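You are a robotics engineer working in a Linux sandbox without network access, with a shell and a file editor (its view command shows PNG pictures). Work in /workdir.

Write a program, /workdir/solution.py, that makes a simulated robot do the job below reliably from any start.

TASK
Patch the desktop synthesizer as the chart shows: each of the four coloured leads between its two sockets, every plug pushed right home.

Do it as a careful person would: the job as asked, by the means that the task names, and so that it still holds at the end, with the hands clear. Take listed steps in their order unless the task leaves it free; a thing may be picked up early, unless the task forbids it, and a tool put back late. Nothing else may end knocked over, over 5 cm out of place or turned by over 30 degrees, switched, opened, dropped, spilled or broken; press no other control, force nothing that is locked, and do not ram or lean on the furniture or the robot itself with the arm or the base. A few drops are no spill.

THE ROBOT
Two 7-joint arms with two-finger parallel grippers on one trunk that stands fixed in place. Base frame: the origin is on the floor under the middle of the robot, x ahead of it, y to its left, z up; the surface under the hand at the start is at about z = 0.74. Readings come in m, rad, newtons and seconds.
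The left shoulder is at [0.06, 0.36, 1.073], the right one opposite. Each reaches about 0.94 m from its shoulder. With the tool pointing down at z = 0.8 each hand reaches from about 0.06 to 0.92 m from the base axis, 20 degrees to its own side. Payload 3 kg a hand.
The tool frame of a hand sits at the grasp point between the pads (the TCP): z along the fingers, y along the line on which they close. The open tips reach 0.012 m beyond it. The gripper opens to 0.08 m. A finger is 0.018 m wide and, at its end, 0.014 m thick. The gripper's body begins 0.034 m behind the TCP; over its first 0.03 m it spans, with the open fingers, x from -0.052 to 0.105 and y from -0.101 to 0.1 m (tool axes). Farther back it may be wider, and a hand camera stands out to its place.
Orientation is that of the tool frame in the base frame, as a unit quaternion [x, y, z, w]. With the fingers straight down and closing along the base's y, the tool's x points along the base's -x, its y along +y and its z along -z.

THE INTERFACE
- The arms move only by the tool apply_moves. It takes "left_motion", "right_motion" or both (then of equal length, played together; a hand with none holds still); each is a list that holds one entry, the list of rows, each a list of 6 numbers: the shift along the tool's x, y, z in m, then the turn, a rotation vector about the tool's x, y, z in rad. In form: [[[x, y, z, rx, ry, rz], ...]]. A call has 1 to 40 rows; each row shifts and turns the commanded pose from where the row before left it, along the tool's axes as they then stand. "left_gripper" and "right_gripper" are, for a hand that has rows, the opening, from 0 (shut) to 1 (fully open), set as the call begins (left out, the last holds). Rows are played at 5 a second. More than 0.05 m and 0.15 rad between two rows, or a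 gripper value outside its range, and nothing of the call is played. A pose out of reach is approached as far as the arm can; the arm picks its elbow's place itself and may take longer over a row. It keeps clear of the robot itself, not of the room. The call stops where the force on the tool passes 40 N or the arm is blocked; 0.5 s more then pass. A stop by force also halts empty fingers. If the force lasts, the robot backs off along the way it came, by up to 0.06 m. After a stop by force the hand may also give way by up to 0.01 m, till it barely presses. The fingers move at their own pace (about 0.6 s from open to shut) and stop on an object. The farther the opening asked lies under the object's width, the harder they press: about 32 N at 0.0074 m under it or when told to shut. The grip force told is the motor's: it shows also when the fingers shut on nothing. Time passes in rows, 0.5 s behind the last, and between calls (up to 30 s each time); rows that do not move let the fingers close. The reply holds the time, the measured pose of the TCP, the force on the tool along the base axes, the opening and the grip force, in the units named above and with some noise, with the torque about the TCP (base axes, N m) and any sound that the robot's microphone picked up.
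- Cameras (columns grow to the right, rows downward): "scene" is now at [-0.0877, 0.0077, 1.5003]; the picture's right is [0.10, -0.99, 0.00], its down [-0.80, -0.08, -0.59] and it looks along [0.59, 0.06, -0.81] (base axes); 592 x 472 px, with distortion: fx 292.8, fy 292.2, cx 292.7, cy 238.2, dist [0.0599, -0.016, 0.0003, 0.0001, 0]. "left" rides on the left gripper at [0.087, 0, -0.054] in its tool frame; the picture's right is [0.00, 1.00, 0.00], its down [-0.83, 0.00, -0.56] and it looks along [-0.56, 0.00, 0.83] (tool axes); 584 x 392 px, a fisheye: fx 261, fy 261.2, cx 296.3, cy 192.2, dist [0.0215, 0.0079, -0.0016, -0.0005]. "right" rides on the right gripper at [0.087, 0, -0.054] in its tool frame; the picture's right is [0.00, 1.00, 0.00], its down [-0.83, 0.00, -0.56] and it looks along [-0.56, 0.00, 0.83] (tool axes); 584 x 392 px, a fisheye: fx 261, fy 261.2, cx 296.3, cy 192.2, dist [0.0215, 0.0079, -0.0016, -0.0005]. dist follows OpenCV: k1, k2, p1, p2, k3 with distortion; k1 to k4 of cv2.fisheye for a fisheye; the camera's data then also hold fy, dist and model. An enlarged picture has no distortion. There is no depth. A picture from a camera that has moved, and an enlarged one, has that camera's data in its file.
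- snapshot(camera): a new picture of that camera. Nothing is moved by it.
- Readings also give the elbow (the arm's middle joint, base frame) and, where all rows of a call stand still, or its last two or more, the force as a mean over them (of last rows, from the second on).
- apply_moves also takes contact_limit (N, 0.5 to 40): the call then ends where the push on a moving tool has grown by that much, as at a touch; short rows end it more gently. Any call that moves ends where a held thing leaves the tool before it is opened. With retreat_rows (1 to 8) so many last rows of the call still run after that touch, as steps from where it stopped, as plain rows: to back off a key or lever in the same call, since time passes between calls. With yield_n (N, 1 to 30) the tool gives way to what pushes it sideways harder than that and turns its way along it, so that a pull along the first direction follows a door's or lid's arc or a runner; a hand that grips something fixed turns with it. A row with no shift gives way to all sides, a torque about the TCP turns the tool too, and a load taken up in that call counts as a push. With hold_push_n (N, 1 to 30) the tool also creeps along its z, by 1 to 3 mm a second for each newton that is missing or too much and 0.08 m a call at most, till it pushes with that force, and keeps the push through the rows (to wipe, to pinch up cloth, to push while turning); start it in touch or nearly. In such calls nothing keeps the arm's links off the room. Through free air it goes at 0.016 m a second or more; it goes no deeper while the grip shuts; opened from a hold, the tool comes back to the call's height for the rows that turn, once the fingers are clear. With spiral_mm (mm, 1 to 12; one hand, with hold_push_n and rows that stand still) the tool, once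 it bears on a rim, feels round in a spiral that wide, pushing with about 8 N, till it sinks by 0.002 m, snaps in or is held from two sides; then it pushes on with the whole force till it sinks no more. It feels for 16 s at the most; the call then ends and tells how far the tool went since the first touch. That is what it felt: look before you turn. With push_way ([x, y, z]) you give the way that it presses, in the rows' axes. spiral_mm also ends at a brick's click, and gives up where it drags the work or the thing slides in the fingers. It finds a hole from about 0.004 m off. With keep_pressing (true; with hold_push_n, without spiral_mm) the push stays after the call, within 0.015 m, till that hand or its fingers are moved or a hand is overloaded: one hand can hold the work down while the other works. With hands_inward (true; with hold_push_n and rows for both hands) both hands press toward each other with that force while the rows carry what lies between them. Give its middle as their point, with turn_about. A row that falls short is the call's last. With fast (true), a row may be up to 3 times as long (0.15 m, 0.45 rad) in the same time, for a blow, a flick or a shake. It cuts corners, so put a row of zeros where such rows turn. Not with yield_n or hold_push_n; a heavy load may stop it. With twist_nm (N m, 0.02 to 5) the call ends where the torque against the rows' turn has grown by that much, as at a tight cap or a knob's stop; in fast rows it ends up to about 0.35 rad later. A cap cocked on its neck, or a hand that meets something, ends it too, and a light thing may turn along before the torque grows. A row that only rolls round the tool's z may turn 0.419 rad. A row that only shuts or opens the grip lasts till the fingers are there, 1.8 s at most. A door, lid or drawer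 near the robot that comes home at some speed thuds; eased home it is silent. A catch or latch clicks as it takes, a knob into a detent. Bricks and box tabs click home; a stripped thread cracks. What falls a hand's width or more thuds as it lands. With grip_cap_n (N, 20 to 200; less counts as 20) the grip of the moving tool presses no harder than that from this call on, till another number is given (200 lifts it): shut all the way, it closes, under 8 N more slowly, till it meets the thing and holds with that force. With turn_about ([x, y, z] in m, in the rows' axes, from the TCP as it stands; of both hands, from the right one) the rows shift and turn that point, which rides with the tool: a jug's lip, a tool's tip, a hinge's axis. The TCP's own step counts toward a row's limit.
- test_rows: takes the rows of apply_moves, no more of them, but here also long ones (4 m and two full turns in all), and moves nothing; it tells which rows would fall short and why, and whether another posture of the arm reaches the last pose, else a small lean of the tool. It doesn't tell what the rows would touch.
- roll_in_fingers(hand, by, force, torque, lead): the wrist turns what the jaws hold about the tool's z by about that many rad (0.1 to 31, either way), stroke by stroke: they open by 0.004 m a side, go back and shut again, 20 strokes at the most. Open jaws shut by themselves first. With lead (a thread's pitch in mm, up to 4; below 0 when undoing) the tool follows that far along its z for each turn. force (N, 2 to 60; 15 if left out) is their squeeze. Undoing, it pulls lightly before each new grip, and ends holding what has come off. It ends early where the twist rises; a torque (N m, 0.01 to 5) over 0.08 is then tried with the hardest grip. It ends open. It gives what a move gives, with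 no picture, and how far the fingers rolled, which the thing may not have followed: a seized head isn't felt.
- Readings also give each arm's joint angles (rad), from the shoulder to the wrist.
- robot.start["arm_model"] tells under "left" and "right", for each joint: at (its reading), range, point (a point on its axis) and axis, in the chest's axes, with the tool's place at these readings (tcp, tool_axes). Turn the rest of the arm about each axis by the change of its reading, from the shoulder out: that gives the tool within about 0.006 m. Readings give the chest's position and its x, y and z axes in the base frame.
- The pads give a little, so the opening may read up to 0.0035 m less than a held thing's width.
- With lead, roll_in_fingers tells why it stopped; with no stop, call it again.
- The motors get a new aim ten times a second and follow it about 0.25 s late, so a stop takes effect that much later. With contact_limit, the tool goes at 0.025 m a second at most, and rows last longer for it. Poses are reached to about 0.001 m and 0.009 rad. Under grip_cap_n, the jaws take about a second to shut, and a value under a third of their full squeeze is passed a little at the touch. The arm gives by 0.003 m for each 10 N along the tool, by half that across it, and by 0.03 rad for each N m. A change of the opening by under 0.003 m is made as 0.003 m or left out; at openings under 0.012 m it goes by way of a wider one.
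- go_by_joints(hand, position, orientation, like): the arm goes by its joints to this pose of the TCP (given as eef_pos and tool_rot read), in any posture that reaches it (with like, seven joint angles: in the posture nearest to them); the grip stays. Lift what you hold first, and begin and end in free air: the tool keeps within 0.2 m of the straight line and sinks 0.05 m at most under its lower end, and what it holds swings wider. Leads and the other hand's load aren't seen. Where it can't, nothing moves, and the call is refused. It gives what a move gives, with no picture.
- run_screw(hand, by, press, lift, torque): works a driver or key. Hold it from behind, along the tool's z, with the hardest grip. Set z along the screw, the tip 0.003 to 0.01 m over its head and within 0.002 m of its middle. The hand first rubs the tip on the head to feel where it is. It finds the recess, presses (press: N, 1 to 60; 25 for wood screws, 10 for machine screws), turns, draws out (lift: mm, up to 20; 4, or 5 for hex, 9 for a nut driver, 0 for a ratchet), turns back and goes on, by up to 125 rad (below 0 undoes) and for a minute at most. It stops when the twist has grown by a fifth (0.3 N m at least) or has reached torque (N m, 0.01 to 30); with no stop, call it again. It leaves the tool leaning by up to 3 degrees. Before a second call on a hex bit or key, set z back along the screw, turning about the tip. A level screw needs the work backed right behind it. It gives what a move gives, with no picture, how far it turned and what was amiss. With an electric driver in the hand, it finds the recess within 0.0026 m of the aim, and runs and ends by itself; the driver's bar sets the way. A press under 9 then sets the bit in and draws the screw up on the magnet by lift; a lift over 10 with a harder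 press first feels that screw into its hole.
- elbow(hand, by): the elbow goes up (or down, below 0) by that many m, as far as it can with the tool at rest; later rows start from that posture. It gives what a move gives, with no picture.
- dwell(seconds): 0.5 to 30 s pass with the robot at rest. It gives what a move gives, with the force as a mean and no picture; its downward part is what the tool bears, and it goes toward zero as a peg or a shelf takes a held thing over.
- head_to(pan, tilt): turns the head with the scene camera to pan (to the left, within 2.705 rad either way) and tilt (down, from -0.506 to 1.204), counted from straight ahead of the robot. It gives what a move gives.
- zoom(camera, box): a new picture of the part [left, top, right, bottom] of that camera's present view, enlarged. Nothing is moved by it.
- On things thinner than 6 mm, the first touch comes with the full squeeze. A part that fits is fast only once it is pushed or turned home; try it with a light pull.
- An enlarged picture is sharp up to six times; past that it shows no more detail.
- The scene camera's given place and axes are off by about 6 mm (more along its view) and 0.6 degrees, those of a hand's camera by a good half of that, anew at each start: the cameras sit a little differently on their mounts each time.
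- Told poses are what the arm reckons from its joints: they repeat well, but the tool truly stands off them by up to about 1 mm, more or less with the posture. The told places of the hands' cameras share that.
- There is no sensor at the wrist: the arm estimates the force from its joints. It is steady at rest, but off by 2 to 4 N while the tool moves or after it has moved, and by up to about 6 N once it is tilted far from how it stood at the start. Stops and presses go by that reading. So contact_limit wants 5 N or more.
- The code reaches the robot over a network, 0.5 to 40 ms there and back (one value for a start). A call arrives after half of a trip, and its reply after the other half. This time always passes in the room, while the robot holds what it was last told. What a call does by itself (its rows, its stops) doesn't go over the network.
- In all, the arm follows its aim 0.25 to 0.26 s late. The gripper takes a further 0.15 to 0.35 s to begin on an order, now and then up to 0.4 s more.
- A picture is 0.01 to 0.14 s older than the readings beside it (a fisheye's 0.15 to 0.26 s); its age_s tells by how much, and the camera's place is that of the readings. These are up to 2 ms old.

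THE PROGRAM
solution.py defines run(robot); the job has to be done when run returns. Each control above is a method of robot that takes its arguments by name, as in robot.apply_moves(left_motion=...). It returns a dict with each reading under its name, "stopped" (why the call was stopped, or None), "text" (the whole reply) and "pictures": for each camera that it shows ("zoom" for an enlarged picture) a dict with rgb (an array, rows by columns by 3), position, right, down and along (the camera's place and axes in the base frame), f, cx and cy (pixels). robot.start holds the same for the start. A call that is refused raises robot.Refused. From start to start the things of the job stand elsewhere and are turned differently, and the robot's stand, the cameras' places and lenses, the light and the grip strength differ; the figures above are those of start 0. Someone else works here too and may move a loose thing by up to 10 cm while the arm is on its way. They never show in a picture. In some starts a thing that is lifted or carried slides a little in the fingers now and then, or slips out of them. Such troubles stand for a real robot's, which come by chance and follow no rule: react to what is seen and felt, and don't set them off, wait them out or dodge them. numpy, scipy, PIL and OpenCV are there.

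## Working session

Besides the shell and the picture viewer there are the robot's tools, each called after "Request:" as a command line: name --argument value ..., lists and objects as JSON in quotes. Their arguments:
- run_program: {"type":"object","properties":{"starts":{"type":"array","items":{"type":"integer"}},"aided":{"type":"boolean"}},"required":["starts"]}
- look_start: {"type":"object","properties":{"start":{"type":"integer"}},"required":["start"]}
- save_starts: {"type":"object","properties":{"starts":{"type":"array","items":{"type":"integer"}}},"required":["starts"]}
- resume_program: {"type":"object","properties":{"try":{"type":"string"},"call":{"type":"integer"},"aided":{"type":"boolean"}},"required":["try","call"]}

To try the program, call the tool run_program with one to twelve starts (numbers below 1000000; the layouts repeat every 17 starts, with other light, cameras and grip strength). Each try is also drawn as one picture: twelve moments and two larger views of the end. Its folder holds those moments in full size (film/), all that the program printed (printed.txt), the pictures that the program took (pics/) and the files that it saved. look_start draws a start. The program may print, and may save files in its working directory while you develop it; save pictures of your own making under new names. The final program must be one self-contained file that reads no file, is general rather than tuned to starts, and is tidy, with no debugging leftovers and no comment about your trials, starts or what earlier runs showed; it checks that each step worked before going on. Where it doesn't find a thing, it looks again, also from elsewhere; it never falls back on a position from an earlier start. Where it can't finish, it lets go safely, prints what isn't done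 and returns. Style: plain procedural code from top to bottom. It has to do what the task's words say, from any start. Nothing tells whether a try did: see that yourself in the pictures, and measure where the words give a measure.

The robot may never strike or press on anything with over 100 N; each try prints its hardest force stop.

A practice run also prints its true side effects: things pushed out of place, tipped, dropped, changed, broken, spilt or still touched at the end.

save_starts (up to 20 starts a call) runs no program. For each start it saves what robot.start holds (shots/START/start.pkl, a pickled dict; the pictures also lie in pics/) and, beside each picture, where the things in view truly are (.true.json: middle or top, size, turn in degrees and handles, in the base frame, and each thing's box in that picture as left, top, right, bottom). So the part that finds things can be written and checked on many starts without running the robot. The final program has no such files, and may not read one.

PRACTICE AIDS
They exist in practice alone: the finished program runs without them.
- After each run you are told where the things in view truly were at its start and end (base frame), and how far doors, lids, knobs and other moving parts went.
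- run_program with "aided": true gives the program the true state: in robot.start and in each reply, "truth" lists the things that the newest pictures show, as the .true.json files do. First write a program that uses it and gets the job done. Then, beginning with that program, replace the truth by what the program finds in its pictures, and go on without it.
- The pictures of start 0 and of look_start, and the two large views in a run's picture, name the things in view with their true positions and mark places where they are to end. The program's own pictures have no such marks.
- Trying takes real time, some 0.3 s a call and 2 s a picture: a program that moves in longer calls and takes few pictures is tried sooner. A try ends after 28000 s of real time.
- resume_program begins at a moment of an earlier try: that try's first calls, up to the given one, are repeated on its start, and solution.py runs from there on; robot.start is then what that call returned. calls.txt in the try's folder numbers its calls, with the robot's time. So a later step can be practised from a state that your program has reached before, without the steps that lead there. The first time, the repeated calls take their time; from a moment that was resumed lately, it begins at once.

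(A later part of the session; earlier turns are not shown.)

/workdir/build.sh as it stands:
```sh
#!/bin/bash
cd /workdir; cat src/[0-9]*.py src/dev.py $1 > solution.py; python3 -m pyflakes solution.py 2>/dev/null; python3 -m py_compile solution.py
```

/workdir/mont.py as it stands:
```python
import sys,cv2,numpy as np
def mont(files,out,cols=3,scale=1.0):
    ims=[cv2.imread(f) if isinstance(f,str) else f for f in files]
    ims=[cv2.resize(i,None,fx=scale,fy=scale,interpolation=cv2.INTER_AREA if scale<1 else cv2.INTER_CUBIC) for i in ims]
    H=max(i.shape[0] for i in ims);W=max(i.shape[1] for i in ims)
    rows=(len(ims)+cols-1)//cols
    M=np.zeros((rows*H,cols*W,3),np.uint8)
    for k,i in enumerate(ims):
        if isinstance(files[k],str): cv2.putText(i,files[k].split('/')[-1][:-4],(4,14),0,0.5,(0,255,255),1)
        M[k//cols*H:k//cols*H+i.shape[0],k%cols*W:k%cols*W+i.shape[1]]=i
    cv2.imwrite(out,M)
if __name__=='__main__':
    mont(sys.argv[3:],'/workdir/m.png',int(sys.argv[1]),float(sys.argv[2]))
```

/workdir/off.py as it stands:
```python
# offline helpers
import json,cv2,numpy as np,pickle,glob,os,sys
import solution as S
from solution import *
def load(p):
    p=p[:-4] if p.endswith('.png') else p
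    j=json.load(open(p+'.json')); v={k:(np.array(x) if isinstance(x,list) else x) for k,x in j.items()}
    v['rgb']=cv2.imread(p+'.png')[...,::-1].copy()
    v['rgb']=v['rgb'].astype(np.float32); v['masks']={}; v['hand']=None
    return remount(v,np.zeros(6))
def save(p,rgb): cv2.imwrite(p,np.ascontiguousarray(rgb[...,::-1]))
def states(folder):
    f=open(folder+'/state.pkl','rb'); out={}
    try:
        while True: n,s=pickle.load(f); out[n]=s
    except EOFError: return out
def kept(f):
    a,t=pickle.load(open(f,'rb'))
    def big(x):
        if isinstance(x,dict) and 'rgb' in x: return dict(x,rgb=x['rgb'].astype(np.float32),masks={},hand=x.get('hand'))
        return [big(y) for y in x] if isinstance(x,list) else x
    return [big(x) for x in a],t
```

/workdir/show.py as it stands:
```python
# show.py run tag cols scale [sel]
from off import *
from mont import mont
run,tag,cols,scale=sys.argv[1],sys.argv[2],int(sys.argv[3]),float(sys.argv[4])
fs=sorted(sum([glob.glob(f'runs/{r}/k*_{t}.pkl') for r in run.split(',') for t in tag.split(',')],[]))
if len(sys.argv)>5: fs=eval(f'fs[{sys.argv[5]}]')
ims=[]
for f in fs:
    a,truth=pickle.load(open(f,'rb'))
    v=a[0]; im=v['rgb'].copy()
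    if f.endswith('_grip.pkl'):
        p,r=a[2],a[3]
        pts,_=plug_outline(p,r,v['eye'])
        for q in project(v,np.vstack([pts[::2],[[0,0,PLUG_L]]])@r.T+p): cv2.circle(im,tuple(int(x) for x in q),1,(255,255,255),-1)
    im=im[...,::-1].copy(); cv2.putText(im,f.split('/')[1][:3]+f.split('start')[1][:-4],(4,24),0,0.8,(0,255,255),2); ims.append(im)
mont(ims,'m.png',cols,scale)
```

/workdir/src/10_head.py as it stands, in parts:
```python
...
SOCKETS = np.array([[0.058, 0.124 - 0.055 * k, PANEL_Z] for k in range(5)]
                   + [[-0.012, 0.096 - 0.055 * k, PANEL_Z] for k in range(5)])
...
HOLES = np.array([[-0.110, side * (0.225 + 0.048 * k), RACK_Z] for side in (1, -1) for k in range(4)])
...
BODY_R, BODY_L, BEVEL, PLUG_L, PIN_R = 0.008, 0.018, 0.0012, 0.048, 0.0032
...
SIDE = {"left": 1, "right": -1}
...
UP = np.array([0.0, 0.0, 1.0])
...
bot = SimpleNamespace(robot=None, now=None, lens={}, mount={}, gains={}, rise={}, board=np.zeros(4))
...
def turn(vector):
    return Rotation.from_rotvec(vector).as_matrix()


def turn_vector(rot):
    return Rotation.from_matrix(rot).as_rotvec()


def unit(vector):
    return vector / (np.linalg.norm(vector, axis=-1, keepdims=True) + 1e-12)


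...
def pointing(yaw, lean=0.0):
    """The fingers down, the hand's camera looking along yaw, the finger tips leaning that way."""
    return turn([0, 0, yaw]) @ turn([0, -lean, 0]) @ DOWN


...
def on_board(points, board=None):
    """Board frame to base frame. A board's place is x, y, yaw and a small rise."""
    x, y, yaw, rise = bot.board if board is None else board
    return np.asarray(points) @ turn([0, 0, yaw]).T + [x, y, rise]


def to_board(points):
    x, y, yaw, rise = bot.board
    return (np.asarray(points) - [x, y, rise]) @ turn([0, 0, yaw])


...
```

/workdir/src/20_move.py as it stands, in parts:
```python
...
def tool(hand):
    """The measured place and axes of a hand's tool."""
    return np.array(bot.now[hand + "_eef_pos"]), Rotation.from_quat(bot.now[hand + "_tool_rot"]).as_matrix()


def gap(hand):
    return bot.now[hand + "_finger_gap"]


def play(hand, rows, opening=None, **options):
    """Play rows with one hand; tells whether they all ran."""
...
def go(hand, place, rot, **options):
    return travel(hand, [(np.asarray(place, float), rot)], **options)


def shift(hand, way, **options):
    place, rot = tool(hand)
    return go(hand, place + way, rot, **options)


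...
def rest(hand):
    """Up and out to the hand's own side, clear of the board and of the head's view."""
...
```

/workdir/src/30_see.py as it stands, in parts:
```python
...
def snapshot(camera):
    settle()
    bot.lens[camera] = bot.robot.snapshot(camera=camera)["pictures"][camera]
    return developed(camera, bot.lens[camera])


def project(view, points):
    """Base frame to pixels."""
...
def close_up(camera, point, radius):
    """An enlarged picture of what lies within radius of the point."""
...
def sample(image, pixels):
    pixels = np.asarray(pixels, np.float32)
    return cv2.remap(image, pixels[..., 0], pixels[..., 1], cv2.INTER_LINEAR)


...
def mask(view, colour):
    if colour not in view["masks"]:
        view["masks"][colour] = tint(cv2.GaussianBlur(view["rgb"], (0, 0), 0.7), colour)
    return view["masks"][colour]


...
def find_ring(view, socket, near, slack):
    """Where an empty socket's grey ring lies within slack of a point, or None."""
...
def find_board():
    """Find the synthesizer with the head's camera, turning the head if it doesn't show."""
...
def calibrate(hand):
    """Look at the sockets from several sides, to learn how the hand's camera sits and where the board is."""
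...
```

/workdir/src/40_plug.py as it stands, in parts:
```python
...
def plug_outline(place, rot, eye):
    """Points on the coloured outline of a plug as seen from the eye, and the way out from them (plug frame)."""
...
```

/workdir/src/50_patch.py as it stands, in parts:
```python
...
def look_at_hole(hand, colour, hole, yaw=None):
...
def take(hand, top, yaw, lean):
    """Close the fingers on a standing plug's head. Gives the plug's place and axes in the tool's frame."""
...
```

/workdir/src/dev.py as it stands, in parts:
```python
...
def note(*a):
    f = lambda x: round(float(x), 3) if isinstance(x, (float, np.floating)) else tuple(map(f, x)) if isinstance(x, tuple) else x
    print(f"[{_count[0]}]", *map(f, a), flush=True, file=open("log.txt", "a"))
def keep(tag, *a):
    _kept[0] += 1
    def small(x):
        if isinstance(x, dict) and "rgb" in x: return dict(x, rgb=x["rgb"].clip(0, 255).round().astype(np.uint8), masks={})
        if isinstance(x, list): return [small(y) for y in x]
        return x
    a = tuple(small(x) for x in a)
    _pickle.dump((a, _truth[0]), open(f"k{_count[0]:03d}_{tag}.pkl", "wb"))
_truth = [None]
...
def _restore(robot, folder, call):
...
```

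```bash
cd /workdir; for d in runs/020_*; do echo "== $d"; grep -E 'TROUBLE|lies|touched|eased|entered [^0]|pushed|watching False' $d/log.txt | grep -v 'pushed True \[.* 1[5678]\.' | sed 's/array//g' | cut -c1-170; done
```

```text
== runs/020_start1
== runs/020_start11
[70] touched 0.999 [-0.6, 0.1, -1.4] stopped in row 6 (left hand): the force on the tool changed by as much as was asked; the commanded pose now lies on the row's line, a
[71] eased 1.099 [ 0.528  0.032 46.901] [-2.6, 1.6, 8.9]
[77] entered 2 0 [-1.672  0.933 40.301] [2.3, 2.2, -2.1]
[110] touched 0.701 [0.6, 1.4, -1.1] stopped in row 6 (right hand): the force on the tool changed by as much as was asked; the commanded pose now lies on the row's line, 
[111] eased 10.401 [ 0.425 -0.188 37.599] [-2.3, -0.7, 6.3]
== runs/020_start13
[296] pushed False [ 0.466 -0.935 20.998] [-1.1, 0.5, 28.8]
[297] pushed False [ 0.566 -0.835 20.898] [-0.5, -0.8, 28.6]
== runs/020_start2
[72] touched 0.401 [-0.7, 1.6, -1.2] stopped in row 6 (left hand): the force on the tool changed by as much as was asked; the commanded pose now lies on the row's line, a
[73] eased 10.2 [-0.021  0.121 37.8  ] [-3.4, 2.4, 6.5]
[74] pushed True [-0.419  1.321 13.91 ] [-2.1, 1.1, 27.9]
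[89] TROUBLE the plug slipped out of the fingers [([-0.113, -0.271,  0.848])]
[94] lies [(([-0.101, -0.223,  0.779]), 0), (([-0.102, -0.27 ,  0.779]), 0)]
[120] touched 0.296 [-0.9, 0.5, -0.6] stopped in row 5 (left hand): the force on the tool changed by as much as was asked; the commanded pose now lies on the row's line, 
[121] eased 10.685 [ 0.137  0.419 37.315] [-2.0, 4.0, 7.7]
[136] TROUBLE the plug slipped out of the fingers [([-0.114, -0.367,  0.85 ])]
[141] lies [(([-0.101, -0.319,  0.779]), 0), (([-0.102, -0.367,  0.779]), 0)]
[150] TROUBLE the plug slipped out of the fingers [([-0.112, -0.319,  0.877])]
[155] lies [(([-0.104, -0.333,  0.79 ]), 77), (([-0.102, -0.368,  0.779]), 0)]
[227] TROUBLE the plug slipped out of the fingers [([-0.109,  0.224,  0.856])]
[232] lies [(([0.07 , 0.123, 0.797]), 0), (([-0.102,  0.219,  0.796]), 10)]
== runs/020_start3
[231] touched -0.301 [-0.4, 0.0, 1.5] stopped in row 6 (left hand): the force on the tool changed by as much as was asked; the commanded pose now lies on the row's line, 
[232] eased -0.101 [ 0.231  0.429 48.101] [-0.6, 0.8, 9.4]
[237] touched -0.101 [0.2, 1.0, 2.8] stopped in row 5 (left hand): the force on the tool changed by as much as was asked; the commanded pose now lies on the row's line, a
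[238] eased -0.101 [ 0.031  0.526 48.101] [-1.4, 1.9, 7.8]
[241] touched 0.701 [1.3, -0.3, 1.2] stopped in row 5 (left hand): the force on the tool changed by as much as was asked; the commanded pose now lies on the row's line, a
[242] eased 1.6 [ 1.431  0.332 46.4  ] [1.0, 1.6, 9.0]
[247] touched -0.097 [1.1, -1.0, -0.3] stopped in row 6 (left hand): the force on the tool changed by as much as was asked; the commanded pose now lies on the row's line,
[248] eased -0.097 [ 1.029 -0.469 48.097] [-0.3, 1.4, 9.1]
[254] touched 0.2 [-0.5, 1.0, 1.5] stopped in row 5 (left hand): the force on the tool changed by as much as was asked; the commanded pose now lies on the row's line, as 
[255] eased 0.3 [ 0.434 -0.37  47.7  ] [-2.6, 2.6, 9.9]
[259] touched 0.099 [-0.9, 0.0, 3.2] stopped in row 5 (left hand): the force on the tool changed by as much as was asked; the commanded pose now lies on the row's line, a
[260] eased 0.1 [ 0.034 -0.272 47.9  ] [-2.9, 1.0, 10.3]
[266] touched 0.203 [-1.6, -0.8, 3.3] stopped in row 6 (left hand): the force on the tool changed by as much as was asked; the commanded pose now lies on the row's line, 
[267] eased 0.203 [-0.071 -0.07  47.797] [-2.7, 0.1, 8.6]
[272] touched 0.399 [-0.1, 0.8, 0.6] stopped in row 6 (left hand): the force on the tool changed by as much as was asked; the commanded pose now lies on the row's line, a
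[273] eased 0.399 [ 0.831 -0.072 47.601] [-1.8, 1.7, 8.5]
[279] touched 0.699 [-0.6, 0.0, 2.4] stopped in row 6 (left hand): the force on the tool changed by as much as was asked; the commanded pose now lies on the row's line, a
[280] eased 0.999 [ 0.631 -0.165 47.001] [-0.8, 1.1, 9.9]
[282] TROUBLE the pin missed [([-0.007, -0.069,  0.855])]
[287] lies [(([0.069, 0.014, 0.797]), 0), (([ 0.02 , -0.084,  0.808]), 82)]
[346] pushed False [-0.349  0.787 20.301] [-3.3, 3.5, 30.9]
[347] pushed False [-0.349  0.787 20.201] [-2.3, 3.9, 29.2]
== runs/020_start6
[139] touched 5.905 [-1.7, 0.4, 1.0] stopped in row 6 (left hand): the force on the tool changed by as much as was asked; the commanded pose now lies on the row's line, a
[140] eased 10.001 [-0.334  0.738 37.999] [-4.2, 2.7, 7.4]
[237] touched 0.507 [-0.8, -0.6, -0.9] stopped in row 6 (left hand): the force on the tool changed by as much as was asked; the commanded pose now lies on the row's line,
[238] eased 10.907 [ 0.304  0.323 37.093] [-3.3, 1.1, 7.6]
[304] pushed False [ 0.096  1.444 21.202] [-1.9, 0.8, 28.8]
[305] pushed False [ 0.196  1.544 20.702] [-2.0, 0.9, 29.2]
```

```bash
cd /workdir && python3 show.py 020_start2,020_start3,020_start6,020_start13 top 3 0.75 | tail -3; ls runs/020_start2/*top* runs/020_start3/*top*
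```

```text
runs/020_start2/k094_top.pkl
runs/020_start2/k141_top.pkl
runs/020_start2/k155_top.pkl
runs/020_start2/k232_top.pkl
runs/020_start2/k234_top.pkl
runs/020_start3/k287_top.pkl
runs/020_start3/k354_top.pkl
```

View /workdir/m.png

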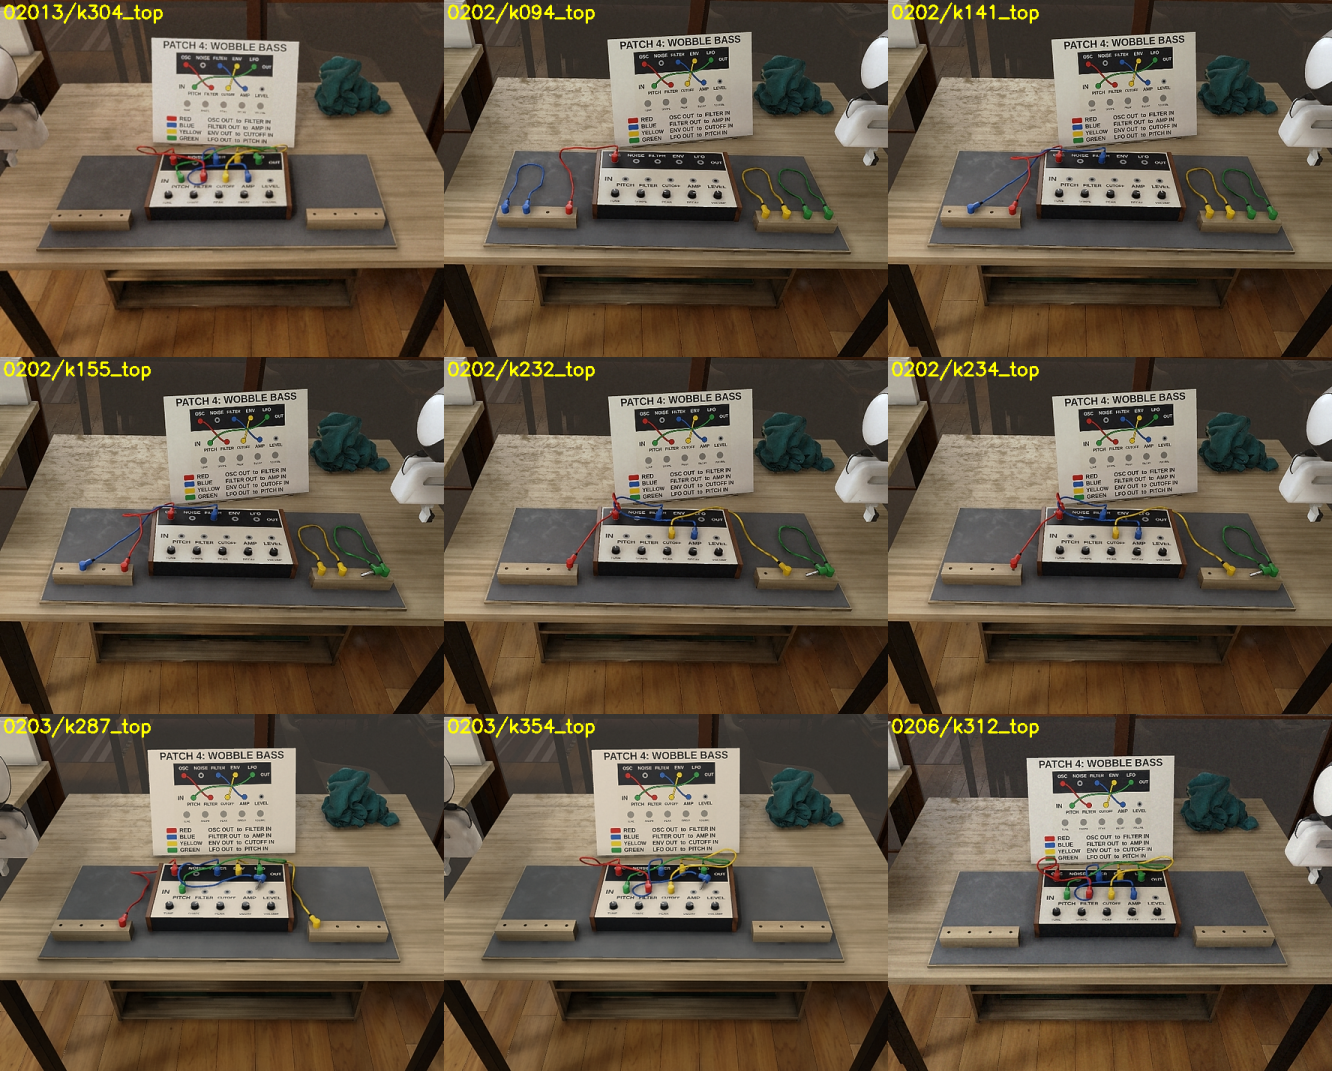

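```bash
cd /workdir && sed -n '52,58p;85,89p;133,136p;147,150p;224,227p' runs/020_start2/trace.txt | sed 's/q=\[[^]]*\]//' | cut -c1-260; grep -E 'truth|grip' runs/020_start2/log.txt | sed 's/array//g' | cut -c1-120; ls runs/020_start2 | head -30; sed -n '86,90p' runs/020_start2/calls.txt | cut -c1-600
```

```text
52 dwell
53 zoom
54 left n=6 {} -> t=69.8 [0.6125, 0.1692, 0.8825] F=[-0.4, 1.7, -2.2] T=[-0.14, -0.13, -0.08] gap=0.0147   
55 dwell
56 zoom
57 left n=12 {} -> t=74.1 [0.7792, 0.0176, 0.8805] F=[0.4, 0.5, -0.9] T=[-0.03, 0.03, 0.0] gap=0.0145   
58 dwell
85 right n=1 {'contact_limit': 10} -> t=111.6 [0.6077, -0.3775, 0.8043] F=[-0.1, 0.2, 2.6] T=[0.01, 0.01, 0.02] gap=0.034   
86 right n=4 {'right_gripper': 0.0} -> t=113.3 [0.6076, -0.377, 0.8042] F=[-0.4, -0.3, 1.8] T=[0.05, -0.23, -0.07] gap=0.0145   
87 dwell
88 zoom
89 right n=6 {} -> t=115.5 [0.6082, -0.3767, 0.8483] F=[1.5, -1.9, 1.0] T=[0.1, 0.05, 0.0] gap=0.0   stopped in row 4 (right hand): the held thing left the tool; the commanded pose is now the measured one
133 right n=4 {'right_gripper': 0.0} -> t=177.3 [0.6075, -0.4723, 0.8041] F=[1.1, 1.2, 2.2] T=[-0.15, 0.11, -0.06] gap=0.0145   
134 dwell
135 zoom
136 right n=6 {} -> t=179.8 [0.6072, -0.4732, 0.8501] F=[2.4, -0.2, 2.9] T=[-0.07, 0.1, -0.04] gap=0.0   stopped in row 4 (right hand): the held thing left the tool; the commanded pose is now the measured one
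147 right n=4 {'right_gripper': 0.0} -> t=195.0 [0.6079, -0.4251, 0.8043] F=[0.7, -2.4, 2.8] T=[0.22, 0.01, 0.09] gap=0.0147   
148 dwell
149 zoom
150 right n=6 {} -> t=197.7 [0.6085, -0.4251, 0.8776] F=[0.4, -0.6, 2.1] T=[0.11, -0.01, -0.08] gap=0.0   stopped in row 6 (right hand): the held thing left the tool; the commanded pose is now the measured one
224 left n=4 {'left_gripper': 0.0} -> t=302.9 [0.6141, 0.1204, 0.804] F=[-1.3, -1.0, -1.7] T=[-0.01, -0.33, 0.1] gap=0.0145   
225 dwell
226 zoom
227 left n=6 {} -> t=305.3 [0.6141, 0.1201, 0.8557] F=[-0.5, 0.9, -1.4] T=[-0.02, 0.08, 0.19] gap=0.0   stopped in row 4 (left hand): the held thing left the tool; the commanded pose is now the measured one
[56] truth [([-12.133,  -0.153,  24.359])]
[56] grip [ 0.108 -0.374  0.086] [ 0.003  0.004 -0.021] 0.778
[59] truth [([-12.235,   0.468,  23.463])]
[59] grip [-0.57  -0.103 -0.015] [ 0.001 -0.004 -0.032] 0.756
[105] truth [([-12.095,  -0.315,  24.385])]
[105] grip [0.634 0.22  0.175] [-0. -0.  0.] 0.298
[108] truth [([-11.575,   0.927,  24.432])]
[108] grip [0.807 0.116 0.212] [-0.004  0.     0.   ] 0.345
[166] truth [([-11.392,  -0.252,  23.986])]
[166] grip [0.544 0.495 0.289] [-0.     0.006  0.043] 0.494
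[169] truth [([-11.819,   0.51 ,  24.707])]
[169] grip [0.121 0.178 0.055] [-0.003 -0.     0.   ] 0.365
[197] truth [([-12.638,   0.745,  24.957])]
[197] grip [-0.119  0.216  0.046] [-0.001  0.003  0.011] 0.847
[200] truth [([-12.632,   0.242,  24.705])]
[200] grip [0.021 0.351 0.118] [-0.002  0.009  0.005] 0.838
calls.txt
film
film.png
k048_hole.pkl
k053_closed.pkl
k056_grip.pkl
k059_grip.pkl
k061_socket.pkl
k067_side.pkl
k078_seated.pkl
k082_hole.pkl
k088_closed.pkl
k094_top.pkl
k097_hole.pkl
k102_closed.pkl
k105_grip.pkl
k108_grip.pkl
k110_socket.pkl
k116_side.pkl
k126_seated.pkl
k130_hole.pkl
k135_closed.pkl
k141_top.pkl
k144_hole.pkl
k149_closed.pkl
k155_top.pkl
k158_hole.pkl
k163_closed.pkl
k166_grip.pkl
k169_grip.pkl
86 113.3 s apply_moves
87 114.4 s dwell
88 114.4 s zoom
89 115.5 s apply_moves
90 117.2 s apply_moves
```

```bash
cd /workdir && for s in 1 3; do grep -E 'truth' runs/020_start$s/log.txt | sed 's/array//g; s/truth//; s/[][()]//g' | awk '{printf "%s:%s %s %s %s | ", $1, $2, $3, $4,$5} END {print ""}' | sed 's/\([0-9]\.[0-9]\)[0-9]*/\1/g'; done; python3 - <<'E'
import pickle,glob
for s in range(17):
    try:
        d=pickle.load(open(f'/workdir/shots/{s}/start.pkl','rb'))
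    except Exception as e: print(s,e); continue
    if s==0: print([k for k in d]); print(d['text'][:1500])
E
```

```text
56:-14.3, 0.1, 23.8  | 59:-13.1, -0.5, 24.2  | 88:-11.6, -0.8, 25.9  | 91:-11.5, -1.8, 25.6  | 119:-13.8, -0.6, 24.0  | 122:-14.7, -1.1, 24.1  | 151:-12.7 , -0.9 , | 154:-12.1, -0.7, 25.9  | 185:-10.8, -1.5, 24.0  | 188:-11.3, -0.9, 24.7  | 217:-12.0 , 0.4, 24.8 | 220:-12.2, 0.0, 25.5  | 249:-11.1, -1.6, 25.6  | 252:-11.4, -1.6, 25.4  | 280:-12.9, -3.0, 25.9  | 283:-12.8, -2.9, 25.6  | 
56:-12.7, -0.0, 24.4  | 59:-12.0, 0.1, 24.3  | 90:-13.1, 0.7, 25.6  | 93:-12.1, 0.6, 25.2  | 121:-12.4, -0.4 , 23.9 | 124:-12.0, 0.0, 24.1  | 154:-12.9 , -0.0, 25.7 | 157:-13.4 , 0.0, 25.6 | 186:-11.4, -0.8, 25.2  | 189:-11.3, -0.8, 25.9  | 217:-10.7, 0.8, 24.8  | 220:-8.6, -0.3, 25.1  | 299:-12.2, -1.3, 25.6  | 302:-12.1, -1.1, 26.2  | 331:-11.3, 0.4, 23.3  | 334:-11.2, 0.6, 24.3  | 
['stopped', 'text', 'time', 'left_eef_pos', 'left_tool_rot', 'left_ft_force', 'left_ft_torque', 'left_finger_gap', 'left_grasp_force', 'left_joint angles', 'left_elbow', 'right_eef_pos', 'right_tool_rot', 'right_ft_force', 'right_ft_torque', 'right_finger_gap', 'right_grasp_force', 'right_joint angles', 'right_elbow', 'chest position', 'chest axes', 'head pan, tilt', 'pictures', 'arm_model']
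time: 0.0
left_eef_pos: [0.4562, 0.2836, 1.0194]
left_tool_rot: [0.0, 1.0, 0.0, 0.0]
left_ft_force: [0.0, 0.0, 0.0]
left_ft_torque: [0.0, 0.0, 0.0]
left_finger_gap: 0.0801
left_grasp_force: 0.0
left_joint angles: [0.084, -0.375, 0.105, 2.604, 0.049, 0.911, 0.152]
left_elbow: [0.0201, 0.3551, 1.397]
right_eef_pos: [0.6699, -0.1959, 1.059]
right_tool_rot: [0.001, 1.0, 0.0, 0.001]
right_ft_force: [0.0, 0.0, 0.0]
right_ft_torque: [0.0, 0.0, 0.0]
right_finger_gap: 0.0801
right_grasp_force: 0.0
right_joint angles: [0.194, 0.262, 0.079, 1.754, -0.023, 1.126, 0.279]
right_elbow: [0.2169, -0.3226, 1.357]
chest position: [0.0, -0.0, 1.073]
chest axes: [[1.0, -0.0004, 0.0], [0.0004, 1.0, 0.0], [0.0, 0.0, 1.0]]
head pan, tilt: [0.099, 0.941]
```

```bash
cd /workdir && cat > x.py <<'E'

def _run(robot):
    _restore(robot, "020_start2", 88)
    hand="right"
    for k in range(14):
        _, rot = tool(hand)
        ok=play(hand, [np.r_[0.003*UP@rot,0,0,0]])
        note(k, ok, tool(hand)[0], bot.now[hand+"_ft_force"], gap(hand), bot.now[hand+"_grasp_force"], bot.now["stopped"])
        if not ok: break
    keep("top", close_up(hand, tool(hand)[0]-0.03*UP, 0.05))
    note("lies", [(to_board(t["centre"]), t["tilt"]) for t in _truth[0] if t["name"] == "yellow angled plug"])
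E
./build.sh x.py
```

```text
(no output)
```

Request:
resume_program --try "020_start2" --call 88 --aided true

```text
start 2: the program ran to its end; ended at 127 s after 17 calls; force stops 0; side effects: patch yellow lead b is still touched; picture: runs/021_start2/film.png
truly, at the start (base frame, m): red angled lead middle [0.736, 0.144, 0.766]; red angled plug middle [0.625, 0.169, 0.779], turned -91.0 degrees; red angled plug middle [0.625, 0.121, 0.779], turned -90.0 degrees; blue angled lead middle [0.737, 0.24, 0.766]; blue angled plug middle [0.626, 0.265, 0.779], turned -90.0 degrees; blue angled plug middle [0.625, 0.217, 0.779], turned -90.0 degrees; yellow angled lead middle [0.732, -0.354, 0.766]; yellow angled plug middle [0.621, -0.329, 0.779], turned -91.0 degrees; yellow angled plug middle [0.62, -0.377, 0.779], turned -90.0 degrees; green angled lead middle [0.731, -0.45, 0.766]; green angled plug middle [0.62, -0.425, 0.779], turned -91.0 degrees; green angled plug middle [0.62, -0.473, 0.779], turned -90.0 degrees; desktop synthesizer middle [0.721, -0.105, 0.782], turned -90.0 degrees; patching board middle [0.711, -0.105, 0.762], turned -90.0 degrees
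truly, at the end (base frame, m): red angled lead middle [0.779, 0.109, 0.789]; red angled plug middle [0.792, 0.017, 0.797], turned -99.0 degrees; red angled plug middle [0.625, 0.12, 0.779], turned -94.0 degrees; blue angled lead middle [0.737, 0.24, 0.766]; blue angled plug middle [0.626, 0.265, 0.779], turned -90.0 degrees; blue angled plug middle [0.625, 0.217, 0.779], turned -90.0 degrees; yellow angled lead middle [0.728, -0.355, 0.778]; yellow angled plug middle [0.621, -0.329, 0.779], turned -90.0 degrees; yellow angled plug middle [0.62, -0.377, 0.821], turned -91.0 degrees; green angled lead middle [0.731, -0.45, 0.766]; green angled plug middle [0.62, -0.425, 0.779], turned -90.0 degrees; green angled plug middle [0.62, -0.473, 0.779], turned -90.0 degrees; desktop synthesizer middle [0.721, -0.105, 0.782], turned -90.0 degrees; patching board middle [0.711, -0.105, 0.762], turned -90.0 degrees; order slip middle [0.82, 0.63, 0.88], its own corners [[0.715, 0.704, 0.88], [0.715, 0.556, 0.88], [0.925, 0.556, 0.88], [0.925, 0.704, 0.88]], 99% lying open
```

```bash
cd /workdir && cat runs/021*/log.txt | cut -c1-200
```

```text
[2] 0 True [ 0.608 -0.377  0.807] [0.0, -1.2, 2.8] 0.015 28.1 None
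[3] 1 True [ 0.608 -0.377  0.81 ] [1.3, 0.0, 2.0] 0.016 0.1 None
[4] 2 True [ 0.608 -0.377  0.813] [1.2, 0.8, 1.1] 0.016 0.1 None
[5] 3 True [ 0.608 -0.377  0.816] [0.9, -0.6, 2.4] 0.015 28.1 None
[6] 4 True [ 0.608 -0.377  0.819] [1.9, -0.9, 1.8] 0.015 27.8 None
[7] 5 True [ 0.608 -0.377  0.823] [0.8, 0.0, 1.8] 0.015 28.4 None
[8] 6 True [ 0.608 -0.377  0.826] [1.0, -0.5, 0.6] 0.015 28.0 None
[9] 7 True [ 0.608 -0.377  0.828] [1.0, -0.3, 2.3] 0.015 27.6 None
[10] 8 True [ 0.608 -0.377  0.832] [0.1, -1.2, 2.0] 0.015 28.5 None
[11] 9 True [ 0.608 -0.377  0.834] [0.4, 0.4, 0.7] 0.015 27.8 None
[12] 10 True [ 0.608 -0.377  0.838] [1.8, -0.2, -0.5] 0.015 28.0 None
[13] 11 True [ 0.608 -0.377  0.841] [1.5, -0.7, 0.4] 0.015 27.6 None
[14] 12 True [ 0.608 -0.377  0.844] [2.1, -0.2, -0.1] 0.015 27.7 None
[15] 13 True [ 0.608 -0.377  0.847] [1.5, -1.9, 0.1] 0.015 27.8 None
[17] lies [(array([-0.101, -0.223,  0.779]), 0), (array([-0.102, -0.271,  0.821]), 2)]
[17] real time 24.193
```

```bash
cd /workdir && python3 show.py 020_start3,020_start11 side 6 0.5 0:12; python3 -c "
from off import *
a,t=kept(sorted(glob.glob('runs/020_start3/*side.pkl'))[0]); print(a[0]['rgb'].shape,a[0]['f'],a[1]['rgb'].shape,a[1]['f']); print([x for x in t if 'plug' in x['name']][0])"
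```

```text
(584, 584, 3) 1647.3 (584, 584, 3) 740.9
{'name': 'red angled plug', 'centre': [0.8, 0.188, 0.838], 'size': [0.016, 0.039, 0.048], 'yaw': -89.0, 'tilt': 0, 'foot_top_z': [0.814, 0.862]}
```

View /workdir/m.png

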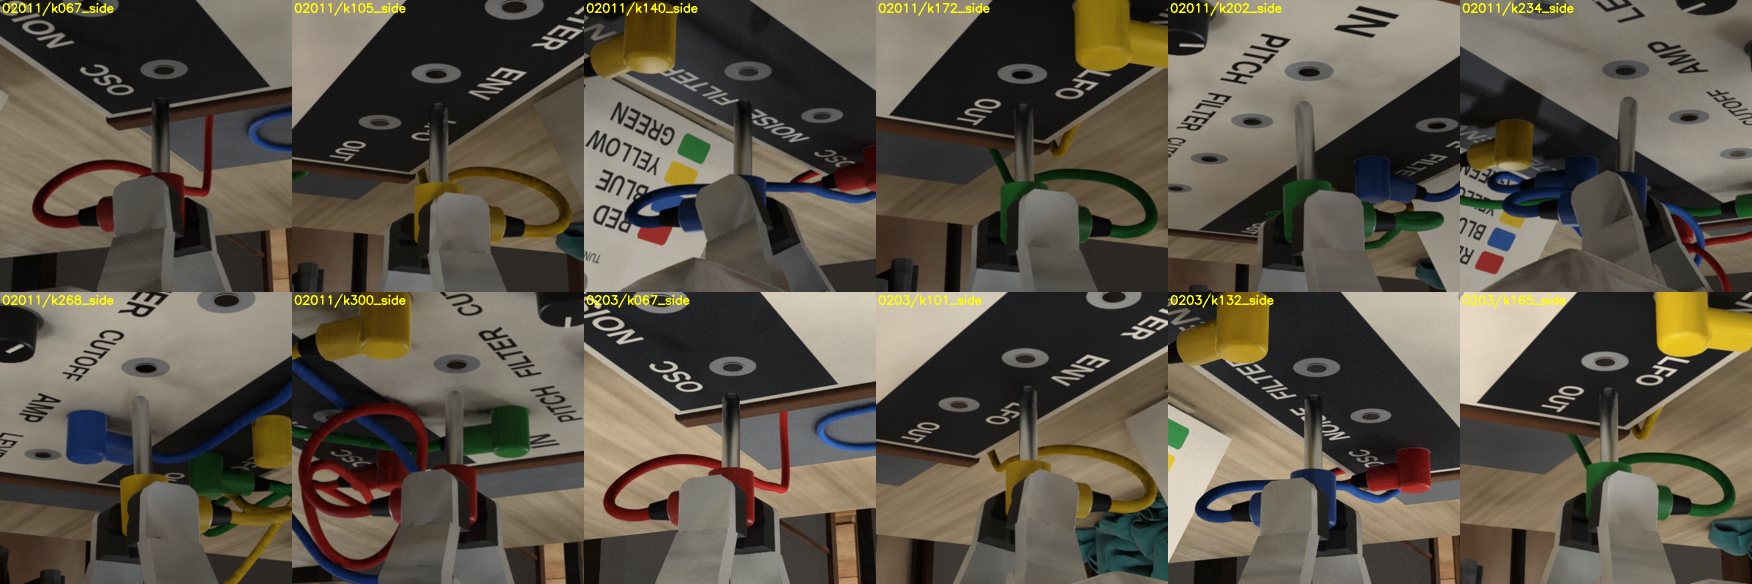

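```bash
cd /workdir && cat > t.py <<'E'
from off import *
import time, itertools
from mont import mont
S.note=lambda *a:None
def spread(*axes):
    return np.array(list(itertools.product(*axes)))
def steps(reach, step):
    return np.arange(-round(reach/step), round(reach/step)+1)*step
def agreement(view, colour, place, rot, shifts, probe):
    def either_side(image, points, outward):
        return [sample(image, project(view, (points + side*probe*outward) @ rot.T + place + shifts[:, None])) for side in (-1, 1)]
    points, outward = plug_outline(place, rot, view["eye"])
    inner, outer = either_side(mask(view, colour), points[::2], outward[::2])
    head = (inner - outer).mean(axis=1)
    across = unit(np.cross(UP, (view["eye"] - place) @ rot))
    outward = np.tile([across, -across], (16, 1))
    points = np.outer(np.linspace(BODY_L+0.002, PLUG_L-0.004, 32), UP) + PIN_R*outward
    probe = probe/2
    inner, outer = either_side(view["rgb"], points, outward)
    pin = np.minimum(abs(inner-outer).sum(axis=2)/(inner+outer+20).sum(axis=2)/0.1, 1).mean(axis=1)
    return head, pin
def search(views, colour, place, rot, shifts, turns, probe, pins):
    best=(-9,)
    for twist in turns:
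        r = rot @ turn(twist)
        p = place + (rot - r) @ (BODY_L*UP)
        parts=[agreement(v,colour,p,r,shifts@rot.T,probe) for v in views]
        sc=sum(h+w*q for (h,q),w in zip(parts,pins))
        k=np.argmax(sc)
        if sc[k]>best[0]: best=(sc[k],p+rot@shifts[k],r,[(h[k],q[k]) for h,q in parts])
    return best
if __name__=='__main__':
  rng=np.random.default_rng(0); ims=[]
  for f in sorted(glob.glob('runs/020_start*/k*_side.pkl')):
    (side,own,colour,held,(tp,tr),g,socket,board),truth=kept(f)
    bot.board=board
    mouth=on_board(SOCKETS[socket])
    ring=find_ring(side,socket,mouth,0.008)
    top0,rot0=tp+tr@held[0],tr@held[1]
    if ring is not None:
        side['eye']=side['eye']+mouth-ring
    t=time.time(); res=[]
    for trial in range(2):
        top,rot=top0,rot0
        if trial: top,rot=top0+rot0@(rng.uniform(-.005,.005,3)*[1,0,1]),rot0@turn([0,rng.uniform(-.3,.3),0])
        sc,top,rot,parts=search([side,own],colour,top,rot,spread(steps(.012,.001),[0],steps(.008,.001)),spread([0],steps(.45,.045),[0]),0.0012,[1,0])
        sc,top,rot,parts=search([side,own],colour,top,rot,spread(steps(.001,.00025),steps(.001,.00025),steps(.0015,.0005)),spread(steps(.02,.02),steps(.045,.011),[0]),0.0006,[1,.5])
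        tip=top+PLUG_L*rot[:,2]; tip0=top0+PLUG_L*rot0[:,2]
        res.append(((tip-tip0)@rot0*1000,np.degrees(turn_vector(rot0.T@rot))[:2]))
        if not trial:
            im=side['rgb'].astype(np.uint8).copy()
            pts,_=plug_outline(top,rot,side['eye'])
            ac=unit(np.cross(UP,(side['eye']-top)@rot))
            pts=np.vstack([pts[::2]]+[np.outer(np.linspace(.02,.048,8),UP)+s*PIN_R*ac for s in(1,-1)])
            for q in project(side,pts@rot.T+top): cv2.circle(im,tuple(int(x) for x in q),2,(255,0,255),-1)
            ims.append(im[::-1,::-1,::-1].copy())
    print(f[9:-9],colour[0],'ring',None if ring is None else ((ring-mouth)*1000).round(1)[:2],'tip',res[0][0].round(1),res[0][1].round(1),'d',(res[1][0]-res[0][0]).round(1),np.round(parts,2).ravel(),round(time.time()-t,1))
  mont(ims[:24],'m.png',6,0.5)
E
python3 t.py
```

```text
start1/k067 r ring [3.3 4.7] tip [0.2 0.5 1. ] [0.  1.3] d [ 0.2  0.  -0.1] [0.46 0.96 0.61 0.88] 0.9
start1/k099 y ring [-2.2  1.2] tip [-0.  -0.3  1.4] [1.1 2.6] d [-0.8 -0.  -0.2] [0.37 0.88 0.54 0.91] 1.0
start1/k130 b ring [3.3 4.9] tip [-1.6  0.4  1. ] [ 1.1 -0.6] d [ 0.2  0.3 -0.3] [0.44 0.97 0.4  0.73] 0.9
start1/k162 g ring [-2.3  1.1] tip [-0.7  0.2  1.5] [1.1 0.6] d [0.  0.  0.3] [0.35 0.94 0.48 0.84] 0.9
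start1/k196 g ring [3.2 5.1] tip [ 3.3 -0.3  1. ] [1.1 1.9] d [ 0.4 -0.  -0. ] [0.57 0.92 0.49 0.83] 1.0
start1/k228 b ring [3.  4.5] tip [2.2 1.6 1. ] [-1.1  3.3] d [ 0.  -0.  -0.2] [0.44 0.95 0.37 0.84] 0.9
start1/k260 y ring [-2.2  0.9] tip [ 1.3 -0.3  1.5] [1.1 2.6] d [-0.   0.  -0.2] [0.44 0.8  0.47 0.42] 1.0
start1/k291 r ring [3.5 5.3] tip [ 1.9 -0.3  1.9] [1.1 3.2] d [-0.1  0.  -0.1] [0.4  0.86 0.39 0.65] 1.0
start11/k067 r ring [0.3 5.5] tip [-1.6  0.1  1. ] [-1.1 -0.7] d [ 0.6 -0.6  0.2] [0.35 0.96 0.49 0.84] 1.0
start11/k105 y ring [ 1.5 -2.2] tip [-0.8  0.4  1. ] [ 1.1 -0.6] d [-0.1  0.  -0.1] [0.46 0.85 0.56 0.75] 1.1
start11/k140 b ring [0.3 5.2] tip [-1.2 -0.7  0.5] [0. 0.] d [ 0.1  0.  -0.2] [0.35 0.93 0.43 0.95] 1.0
start11/k172 g ring [ 1.3 -2.7] tip [-0.7  0.4  0.5] [ 1.1 -0. ] d [0.2 0.  0.3] [0.5  0.88 0.61 0.74] 1.1
start11/k202 g ring [ 2.  -2.6] tip [2.3 0.4 1. ] [1.1 2.6] d [0.  0.  0.2] [0.52 0.93 0.33 0.6 ] 1.0
start11/k234 b ring [0.5 6.3] tip [2.  0.1 0.9] [-1.1  3.8] d [-0.3  0.   0.4] [0.34 0.95 0.56 0.98] 0.9
start11/k268 y ring [ 1.7 -2.8] tip [2.  0.2 0.9] [1.1 3.3] d [ 0.4  0.3 -0.4] [0.51 0.8  0.53 0.25] 1.0
start11/k300 r ring [0.  5.3] tip [-0.2  0.1  1. ] [-1.1  0. ] d [ 0.  -0.  -0.1] [0.45 0.84 0.49 0.71] 0.9
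start13/k067 r ring [2.2 3.2] tip [-0.6  0.4  0.5] [ 1.1 -0.6] d [ 0. -0.  0.] [0.47 0.94 0.58 0.75] 1.0
start13/k098 y ring [-2.1  2.9] tip [-1.2 -0.3  2. ] [1.1 0.6] d [-0.3 -0.  -0. ] [0.33 0.95 0.58 0.93] 1.0
start13/k130 b ring [2.4 2.7] tip [-2.   1.   0.4] [-0.  -1.9] d [ 0.7 -1.1  0.1] [0.48 0.87 0.35 0.73] 0.9
start13/k163 g ring [-2.1  2.4] tip [-1.2 -0.1  1.5] [1.1 0. ] d [0.1 0.3 0.4] [0.44 0.92 0.43 0.82] 0.9
start13/k196 g ring [-2.4  2.1] tip [ 2.2 -0.6  1. ] [1.1 3.2] d [ 0.   0.  -0.1] [0.41 0.97 0.54 0.72] 1.0
start13/k229 b ring [2.4 3.8] tip [0.2 1.  0.5] [0.  1.9] d [-0.2 -0.  -0.2] [0.42 0.99 0.32 0.73] 0.9
start13/k261 y ring [-1.6  2.2] tip [ 2.  -0.3  1.4] [1.1 3.3] d [-0.   0.2 -0.3] [0.52 0.9  0.64 0.25] 1.0
start13/k292 r ring [2.1 3.4] tip [0.5 0.4 1. ] [ 1.1 -0. ] d [-0.1  0.  -0.3] [0.41 0.74 0.67 0.28] 1.0
start2/k067 r ring [0.4 3. ] tip [-1.2 -1.1  1.5] [ 1.1 -0. ] d [ 0.1  0.  -0.2] [0.43 0.92 0.62 0.91] 0.9
start2/k116 b ring [0.8 2.8] tip [-1.9 -0.   1. ] [-0.  -1.3] d [-0.4  0.3  0.3] [0.43 1.   0.44 0.9 ] 1.0
start2/k177 b ring [0.9 2.9] tip [-0.  -0.   1.5] [-0.   1.9] d [-0.1  0.   0. ] [0.37 0.88 0.38 1.  ] 1.0
start2/k208 y ring [ 2.5 -2.1] tip [-1.4  0.3  1. ] [-0.  -0.7] d [ 0.2 -0.   0.2] [0.55 0.92 0.66 0.47] 0.9
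start3/k067 r ring [-0.   4.4] tip [-0.8 -0.3  0.5] [-0.  -0.6] d [0.  0.3 0.1] [0.49 0.94 0.62 0.77] 1.0
start3/k101 y ring [0.6 1.3] tip [-0.8  0.3  1.5] [0.  0.1] d [-0.4 -0.6  0.3] [0.43 0.86 0.56 0.83] 1.0
start3/k132 b ring [0.2 4.8] tip [-1.8  0.   1. ] [-0.  -0.6] d [ 0.1  0.2 -0.4] [0.54 0.92 0.48 0.74] 0.9
start3/k165 g ring [0.7 1.8] tip [-0.7  0.2  1.5] [0. 0.] d [ 0.   0.  -0.2] [0.42 0.87 0.5  0.8 ] 1.0
start3/k197 g ring [0.9 1.3] tip [ 1.3 -0.6  1.5] [1.1 2.6] d [-0.2  0.   0.3] [0.42 0.69 0.44 0.86] 1.0
start3/k228 b ring [0.1 5.3] tip [ 3.7 -0.   0.8] [-0.   5.8] d [0.1 0.  0.3] [0.38 0.97 0.55 0.4 ] 0.9
start3/k310 y ring [0.9 1.2] tip [ 1.2 -1.3  1.5] [1.1 3.2] d [ 0.1 -0.  -0.1] [0.53 0.74 0.4  0.37] 0.9
start3/k342 r ring [0.4 4.9] tip [ 1.1 -0.6  0.5] [1.1 2.6] d [-0.2  0.6  0. ] [0.4  0.85 0.62 0.56] 1.0
start6/k067 r ring [-0.5  2.6] tip [-1.3  0.1  1.5] [-1.1 -0.6] d [ 0.4 -0.6 -0.1] [0.52 0.98 0.7  0.79] 1.0
start6/k102 y ring [ 2.5 -4.4] tip [-1.6 -0.6  0.5] [ 1.1 -0.6] d [-0.1  0.   0.2] [0.46 0.96 0.55 0.65] 0.9
start6/k134 b ring [-0.5  2.3] tip [-0.9 -0.2  1. ] [-1.1  0.6] d [-0.1 -0.   0.1] [0.45 0.96 0.35 0.94] 0.9
start6/k168 g ring [ 2.5 -5.1] tip [-1.4 -0.6  1. ] [ 1.1 -1.3] d [ 0.2  0.6 -0.2] [0.54 0.93 0.47 0.76] 1.0
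start6/k200 g ring [ 3.1 -5.5] tip [ 1.9 -0.3  0.4] [1.1 2.6] d [ 0.2  0.  -0.2] [0.53 0.67 0.43 0.43] 1.0
start6/k232 b ring [-0.1  2.5] tip [3.1 0.3 1.8] [-1.1  5.2] d [0.1 0.  0.3] [0.42 0.98 0.4  0.69] 1.0
start6/k267 y ring [ 3.  -5.9] tip [ 0.8 -0.1  0.5] [1.1 0.6] d [ 0.1 -0.  -0.3] [0.54 0.88 0.53 0.3 ] 1.0
start6/k300 r ring [-0.1  3.1] tip [1.3 0.3 2. ] [-1.1  2.6] d [-0.4 -0.   0.2] [0.46 0.81 0.52 0.64] 0.9
```

```bash
cd /workdir && cat > x.py <<'E'

def _where(colour, tag=""):
    bot.robot.snapshot(camera="scene")
    t=min([t for t in _truth[0] if t["name"] == colour + " angled plug"], key=lambda t:t["centre"][2])
    note(tag, bot.now["time"], to_board(t["centre"]), t["yaw"], t["tilt"])
def _run(robot):
    bot.robot, bot.now = robot, robot.start
    bot.lens = dict(robot.start["pictures"])
    bot.mount = {camera: np.zeros(6) for camera in bot.lens}
    bot.gains = {camera: np.ones(3) for camera in bot.lens}
    find_board()
    for hand in SIDE:
        calibrate(hand)
        rest(hand)
    bot.now = bot.robot.head_to(pan=0.0, tilt=0.7)
    snapshot('scene')
    hand, colour = "right", "yellow"
    plug = look_at_hole(hand, colour, HOLES[5])
    held = take(hand, plug[0], plug[1], 0.0)
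    shift(hand, 0.08*UP, step=0.015)
    for z in (1.0, 1.1, 1.2, 1.25, 1.3, 1.35):
        go(hand, on_board([-0.12, -0.20, z]), pointing(0), step=0.02, within=0.01)
        _where(colour, z)
    go(hand, on_board([-0.15, 0, 1.35]), pointing(0), step=0.012, within=0.01)
    for k in range(6):
        for j in range(4):
            _where(colour, "hang")
            bot.now = bot.robot.dwell(seconds=0.5)
        bot.now = bot.robot.dwell(seconds=5)
    keep("top", snapshot("scene"))
E
./build.sh x.py
```

```text
(no output)
```

Request:
run_program --starts '[8]' --aided true

```text
start 8: the program ran to its end; ended at 137 s after 120 calls; force stops 0; side effects: patch yellow lead b is still touched; picture: runs/022_start8/film.png
truly, at the start (base frame, m): red angled lead middle [0.734, 0.288, 0.766]; red angled plug middle [0.622, 0.31, 0.779], turned -89.0 degrees; red angled plug middle [0.623, 0.262, 0.779], turned -89.0 degrees; blue angled lead middle [0.732, 0.384, 0.766]; blue angled plug middle [0.621, 0.406, 0.779], turned -89.0 degrees; blue angled plug middle [0.622, 0.358, 0.779], turned -89.0 degrees; yellow angled lead middle [0.741, -0.216, 0.76]; yellow angled plug middle [0.638, -0.171, 0.759], turned 94.0 degrees; yellow angled plug middle [0.633, -0.236, 0.779], turned -89.0 degrees; green angled lead middle [0.745, -0.306, 0.766]; green angled plug middle [0.634, -0.284, 0.779], turned -89.0 degrees; green angled plug middle [0.635, -0.332, 0.779], turned -89.0 degrees; desktop synthesizer middle [0.726, 0.039, 0.782], turned -89.0 degrees; patching board middle [0.716, 0.038, 0.762], turned -89.0 degrees
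truly, at the end (base frame, m): red angled lead middle [0.734, 0.288, 0.766]; red angled plug middle [0.622, 0.31, 0.779], turned -89.0 degrees; red angled plug middle [0.623, 0.262, 0.779], turned -89.0 degrees; blue angled lead middle [0.732, 0.384, 0.766]; blue angled plug middle [0.621, 0.406, 0.779], turned -89.0 degrees; blue angled plug middle [0.622, 0.358, 0.779], turned -89.0 degrees; yellow angled lead middle [0.656, -0.03, 1.156]; yellow angled plug middle [0.659, -0.008, 0.94], turned 20.0 degrees; yellow angled plug middle [0.597, -0.025, 1.322], turned -90.0 degrees; green angled lead middle [0.745, -0.306, 0.766]; green angled plug middle [0.634, -0.284, 0.779], turned -89.0 degrees; green angled plug middle [0.635, -0.332, 0.779], turned -89.0 degrees
```

```bash
cd /workdir && tail -34 runs/022*/log.txt | cut -c1-200; python3 show.py 022_start8 top 1 1.5
```

```text
[24] match_panel 0.885 [0.721 0.041 0.022 0.   ]
[36] fit_board right [10, 10, 9, 10, 10] [ 4.527 -2.711 -7.285  0.421 -1.499  1.978  2.441 -2.635 -2.305  5.308] 0.395
[43] standing yellow [ 0.446  0.016 18.   ] 0.022 0.981
[51] 1.0 66.8 [-0.097 -0.192  0.768] 104.0 80
[53] 1.1 68.3 [-0.098 -0.186  0.769] 95.0 80
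[55] 1.2 69.8 [-0.008 -0.186  0.795] 20.0 53
[57] 1.25 71.0 [-0.021 -0.186  0.842] 20.0 54
[59] 1.3 72.1 [-0.034 -0.187  0.892] 21.0 54
[61] 1.35 73.2 [-0.046 -0.184  0.941] 22.0 55
[65] hang 78.4 [-0.046 -0.043  0.942] 18.0 54
[67] hang 79.4 [-0.042 -0.039  0.942] 19.0 54
[69] hang 80.5 [-0.058 -0.041  0.941] 20.0 55
[71] hang 81.5 [-0.077 -0.046  0.939] 20.0 55
[74] hang 88.0 [-0.068 -0.045  0.94 ] 20.0 55
[76] hang 89.1 [-0.068 -0.045  0.94 ] 20.0 55
[78] hang 90.1 [-0.068 -0.045  0.94 ] 20.0 55
[80] hang 91.1 [-0.068 -0.045  0.94 ] 20.0 55
[83] hang 97.7 [-0.068 -0.045  0.94 ] 20.0 55
[85] hang 98.7 [-0.068 -0.045  0.94 ] 20.0 55
[87] hang 99.7 [-0.068 -0.045  0.94 ] 20.0 55
[89] hang 100.8 [-0.068 -0.045  0.94 ] 20.0 55
[92] hang 107.3 [-0.068 -0.045  0.94 ] 20.0 55
[94] hang 108.3 [-0.068 -0.045  0.94 ] 20.0 55
[96] hang 109.3 [-0.068 -0.045  0.94 ] 20.0 55
[98] hang 110.4 [-0.068 -0.045  0.94 ] 20.0 55
[101] hang 116.9 [-0.068 -0.045  0.94 ] 20.0 55
[103] hang 118.0 [-0.068 -0.045  0.94 ] 20.0 55
[105] hang 119.0 [-0.068 -0.045  0.94 ] 20.0 55
[107] hang 120.0 [-0.068 -0.045  0.94 ] 20.0 55
[110] hang 126.5 [-0.068 -0.045  0.94 ] 20.0 55
[112] hang 127.6 [-0.068 -0.045  0.94 ] 20.0 55
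[114] hang 128.6 [-0.068 -0.045  0.94 ] 20.0 55
[116] hang 129.6 [-0.068 -0.045  0.94 ] 20.0 55
[120] real time 170.212
```

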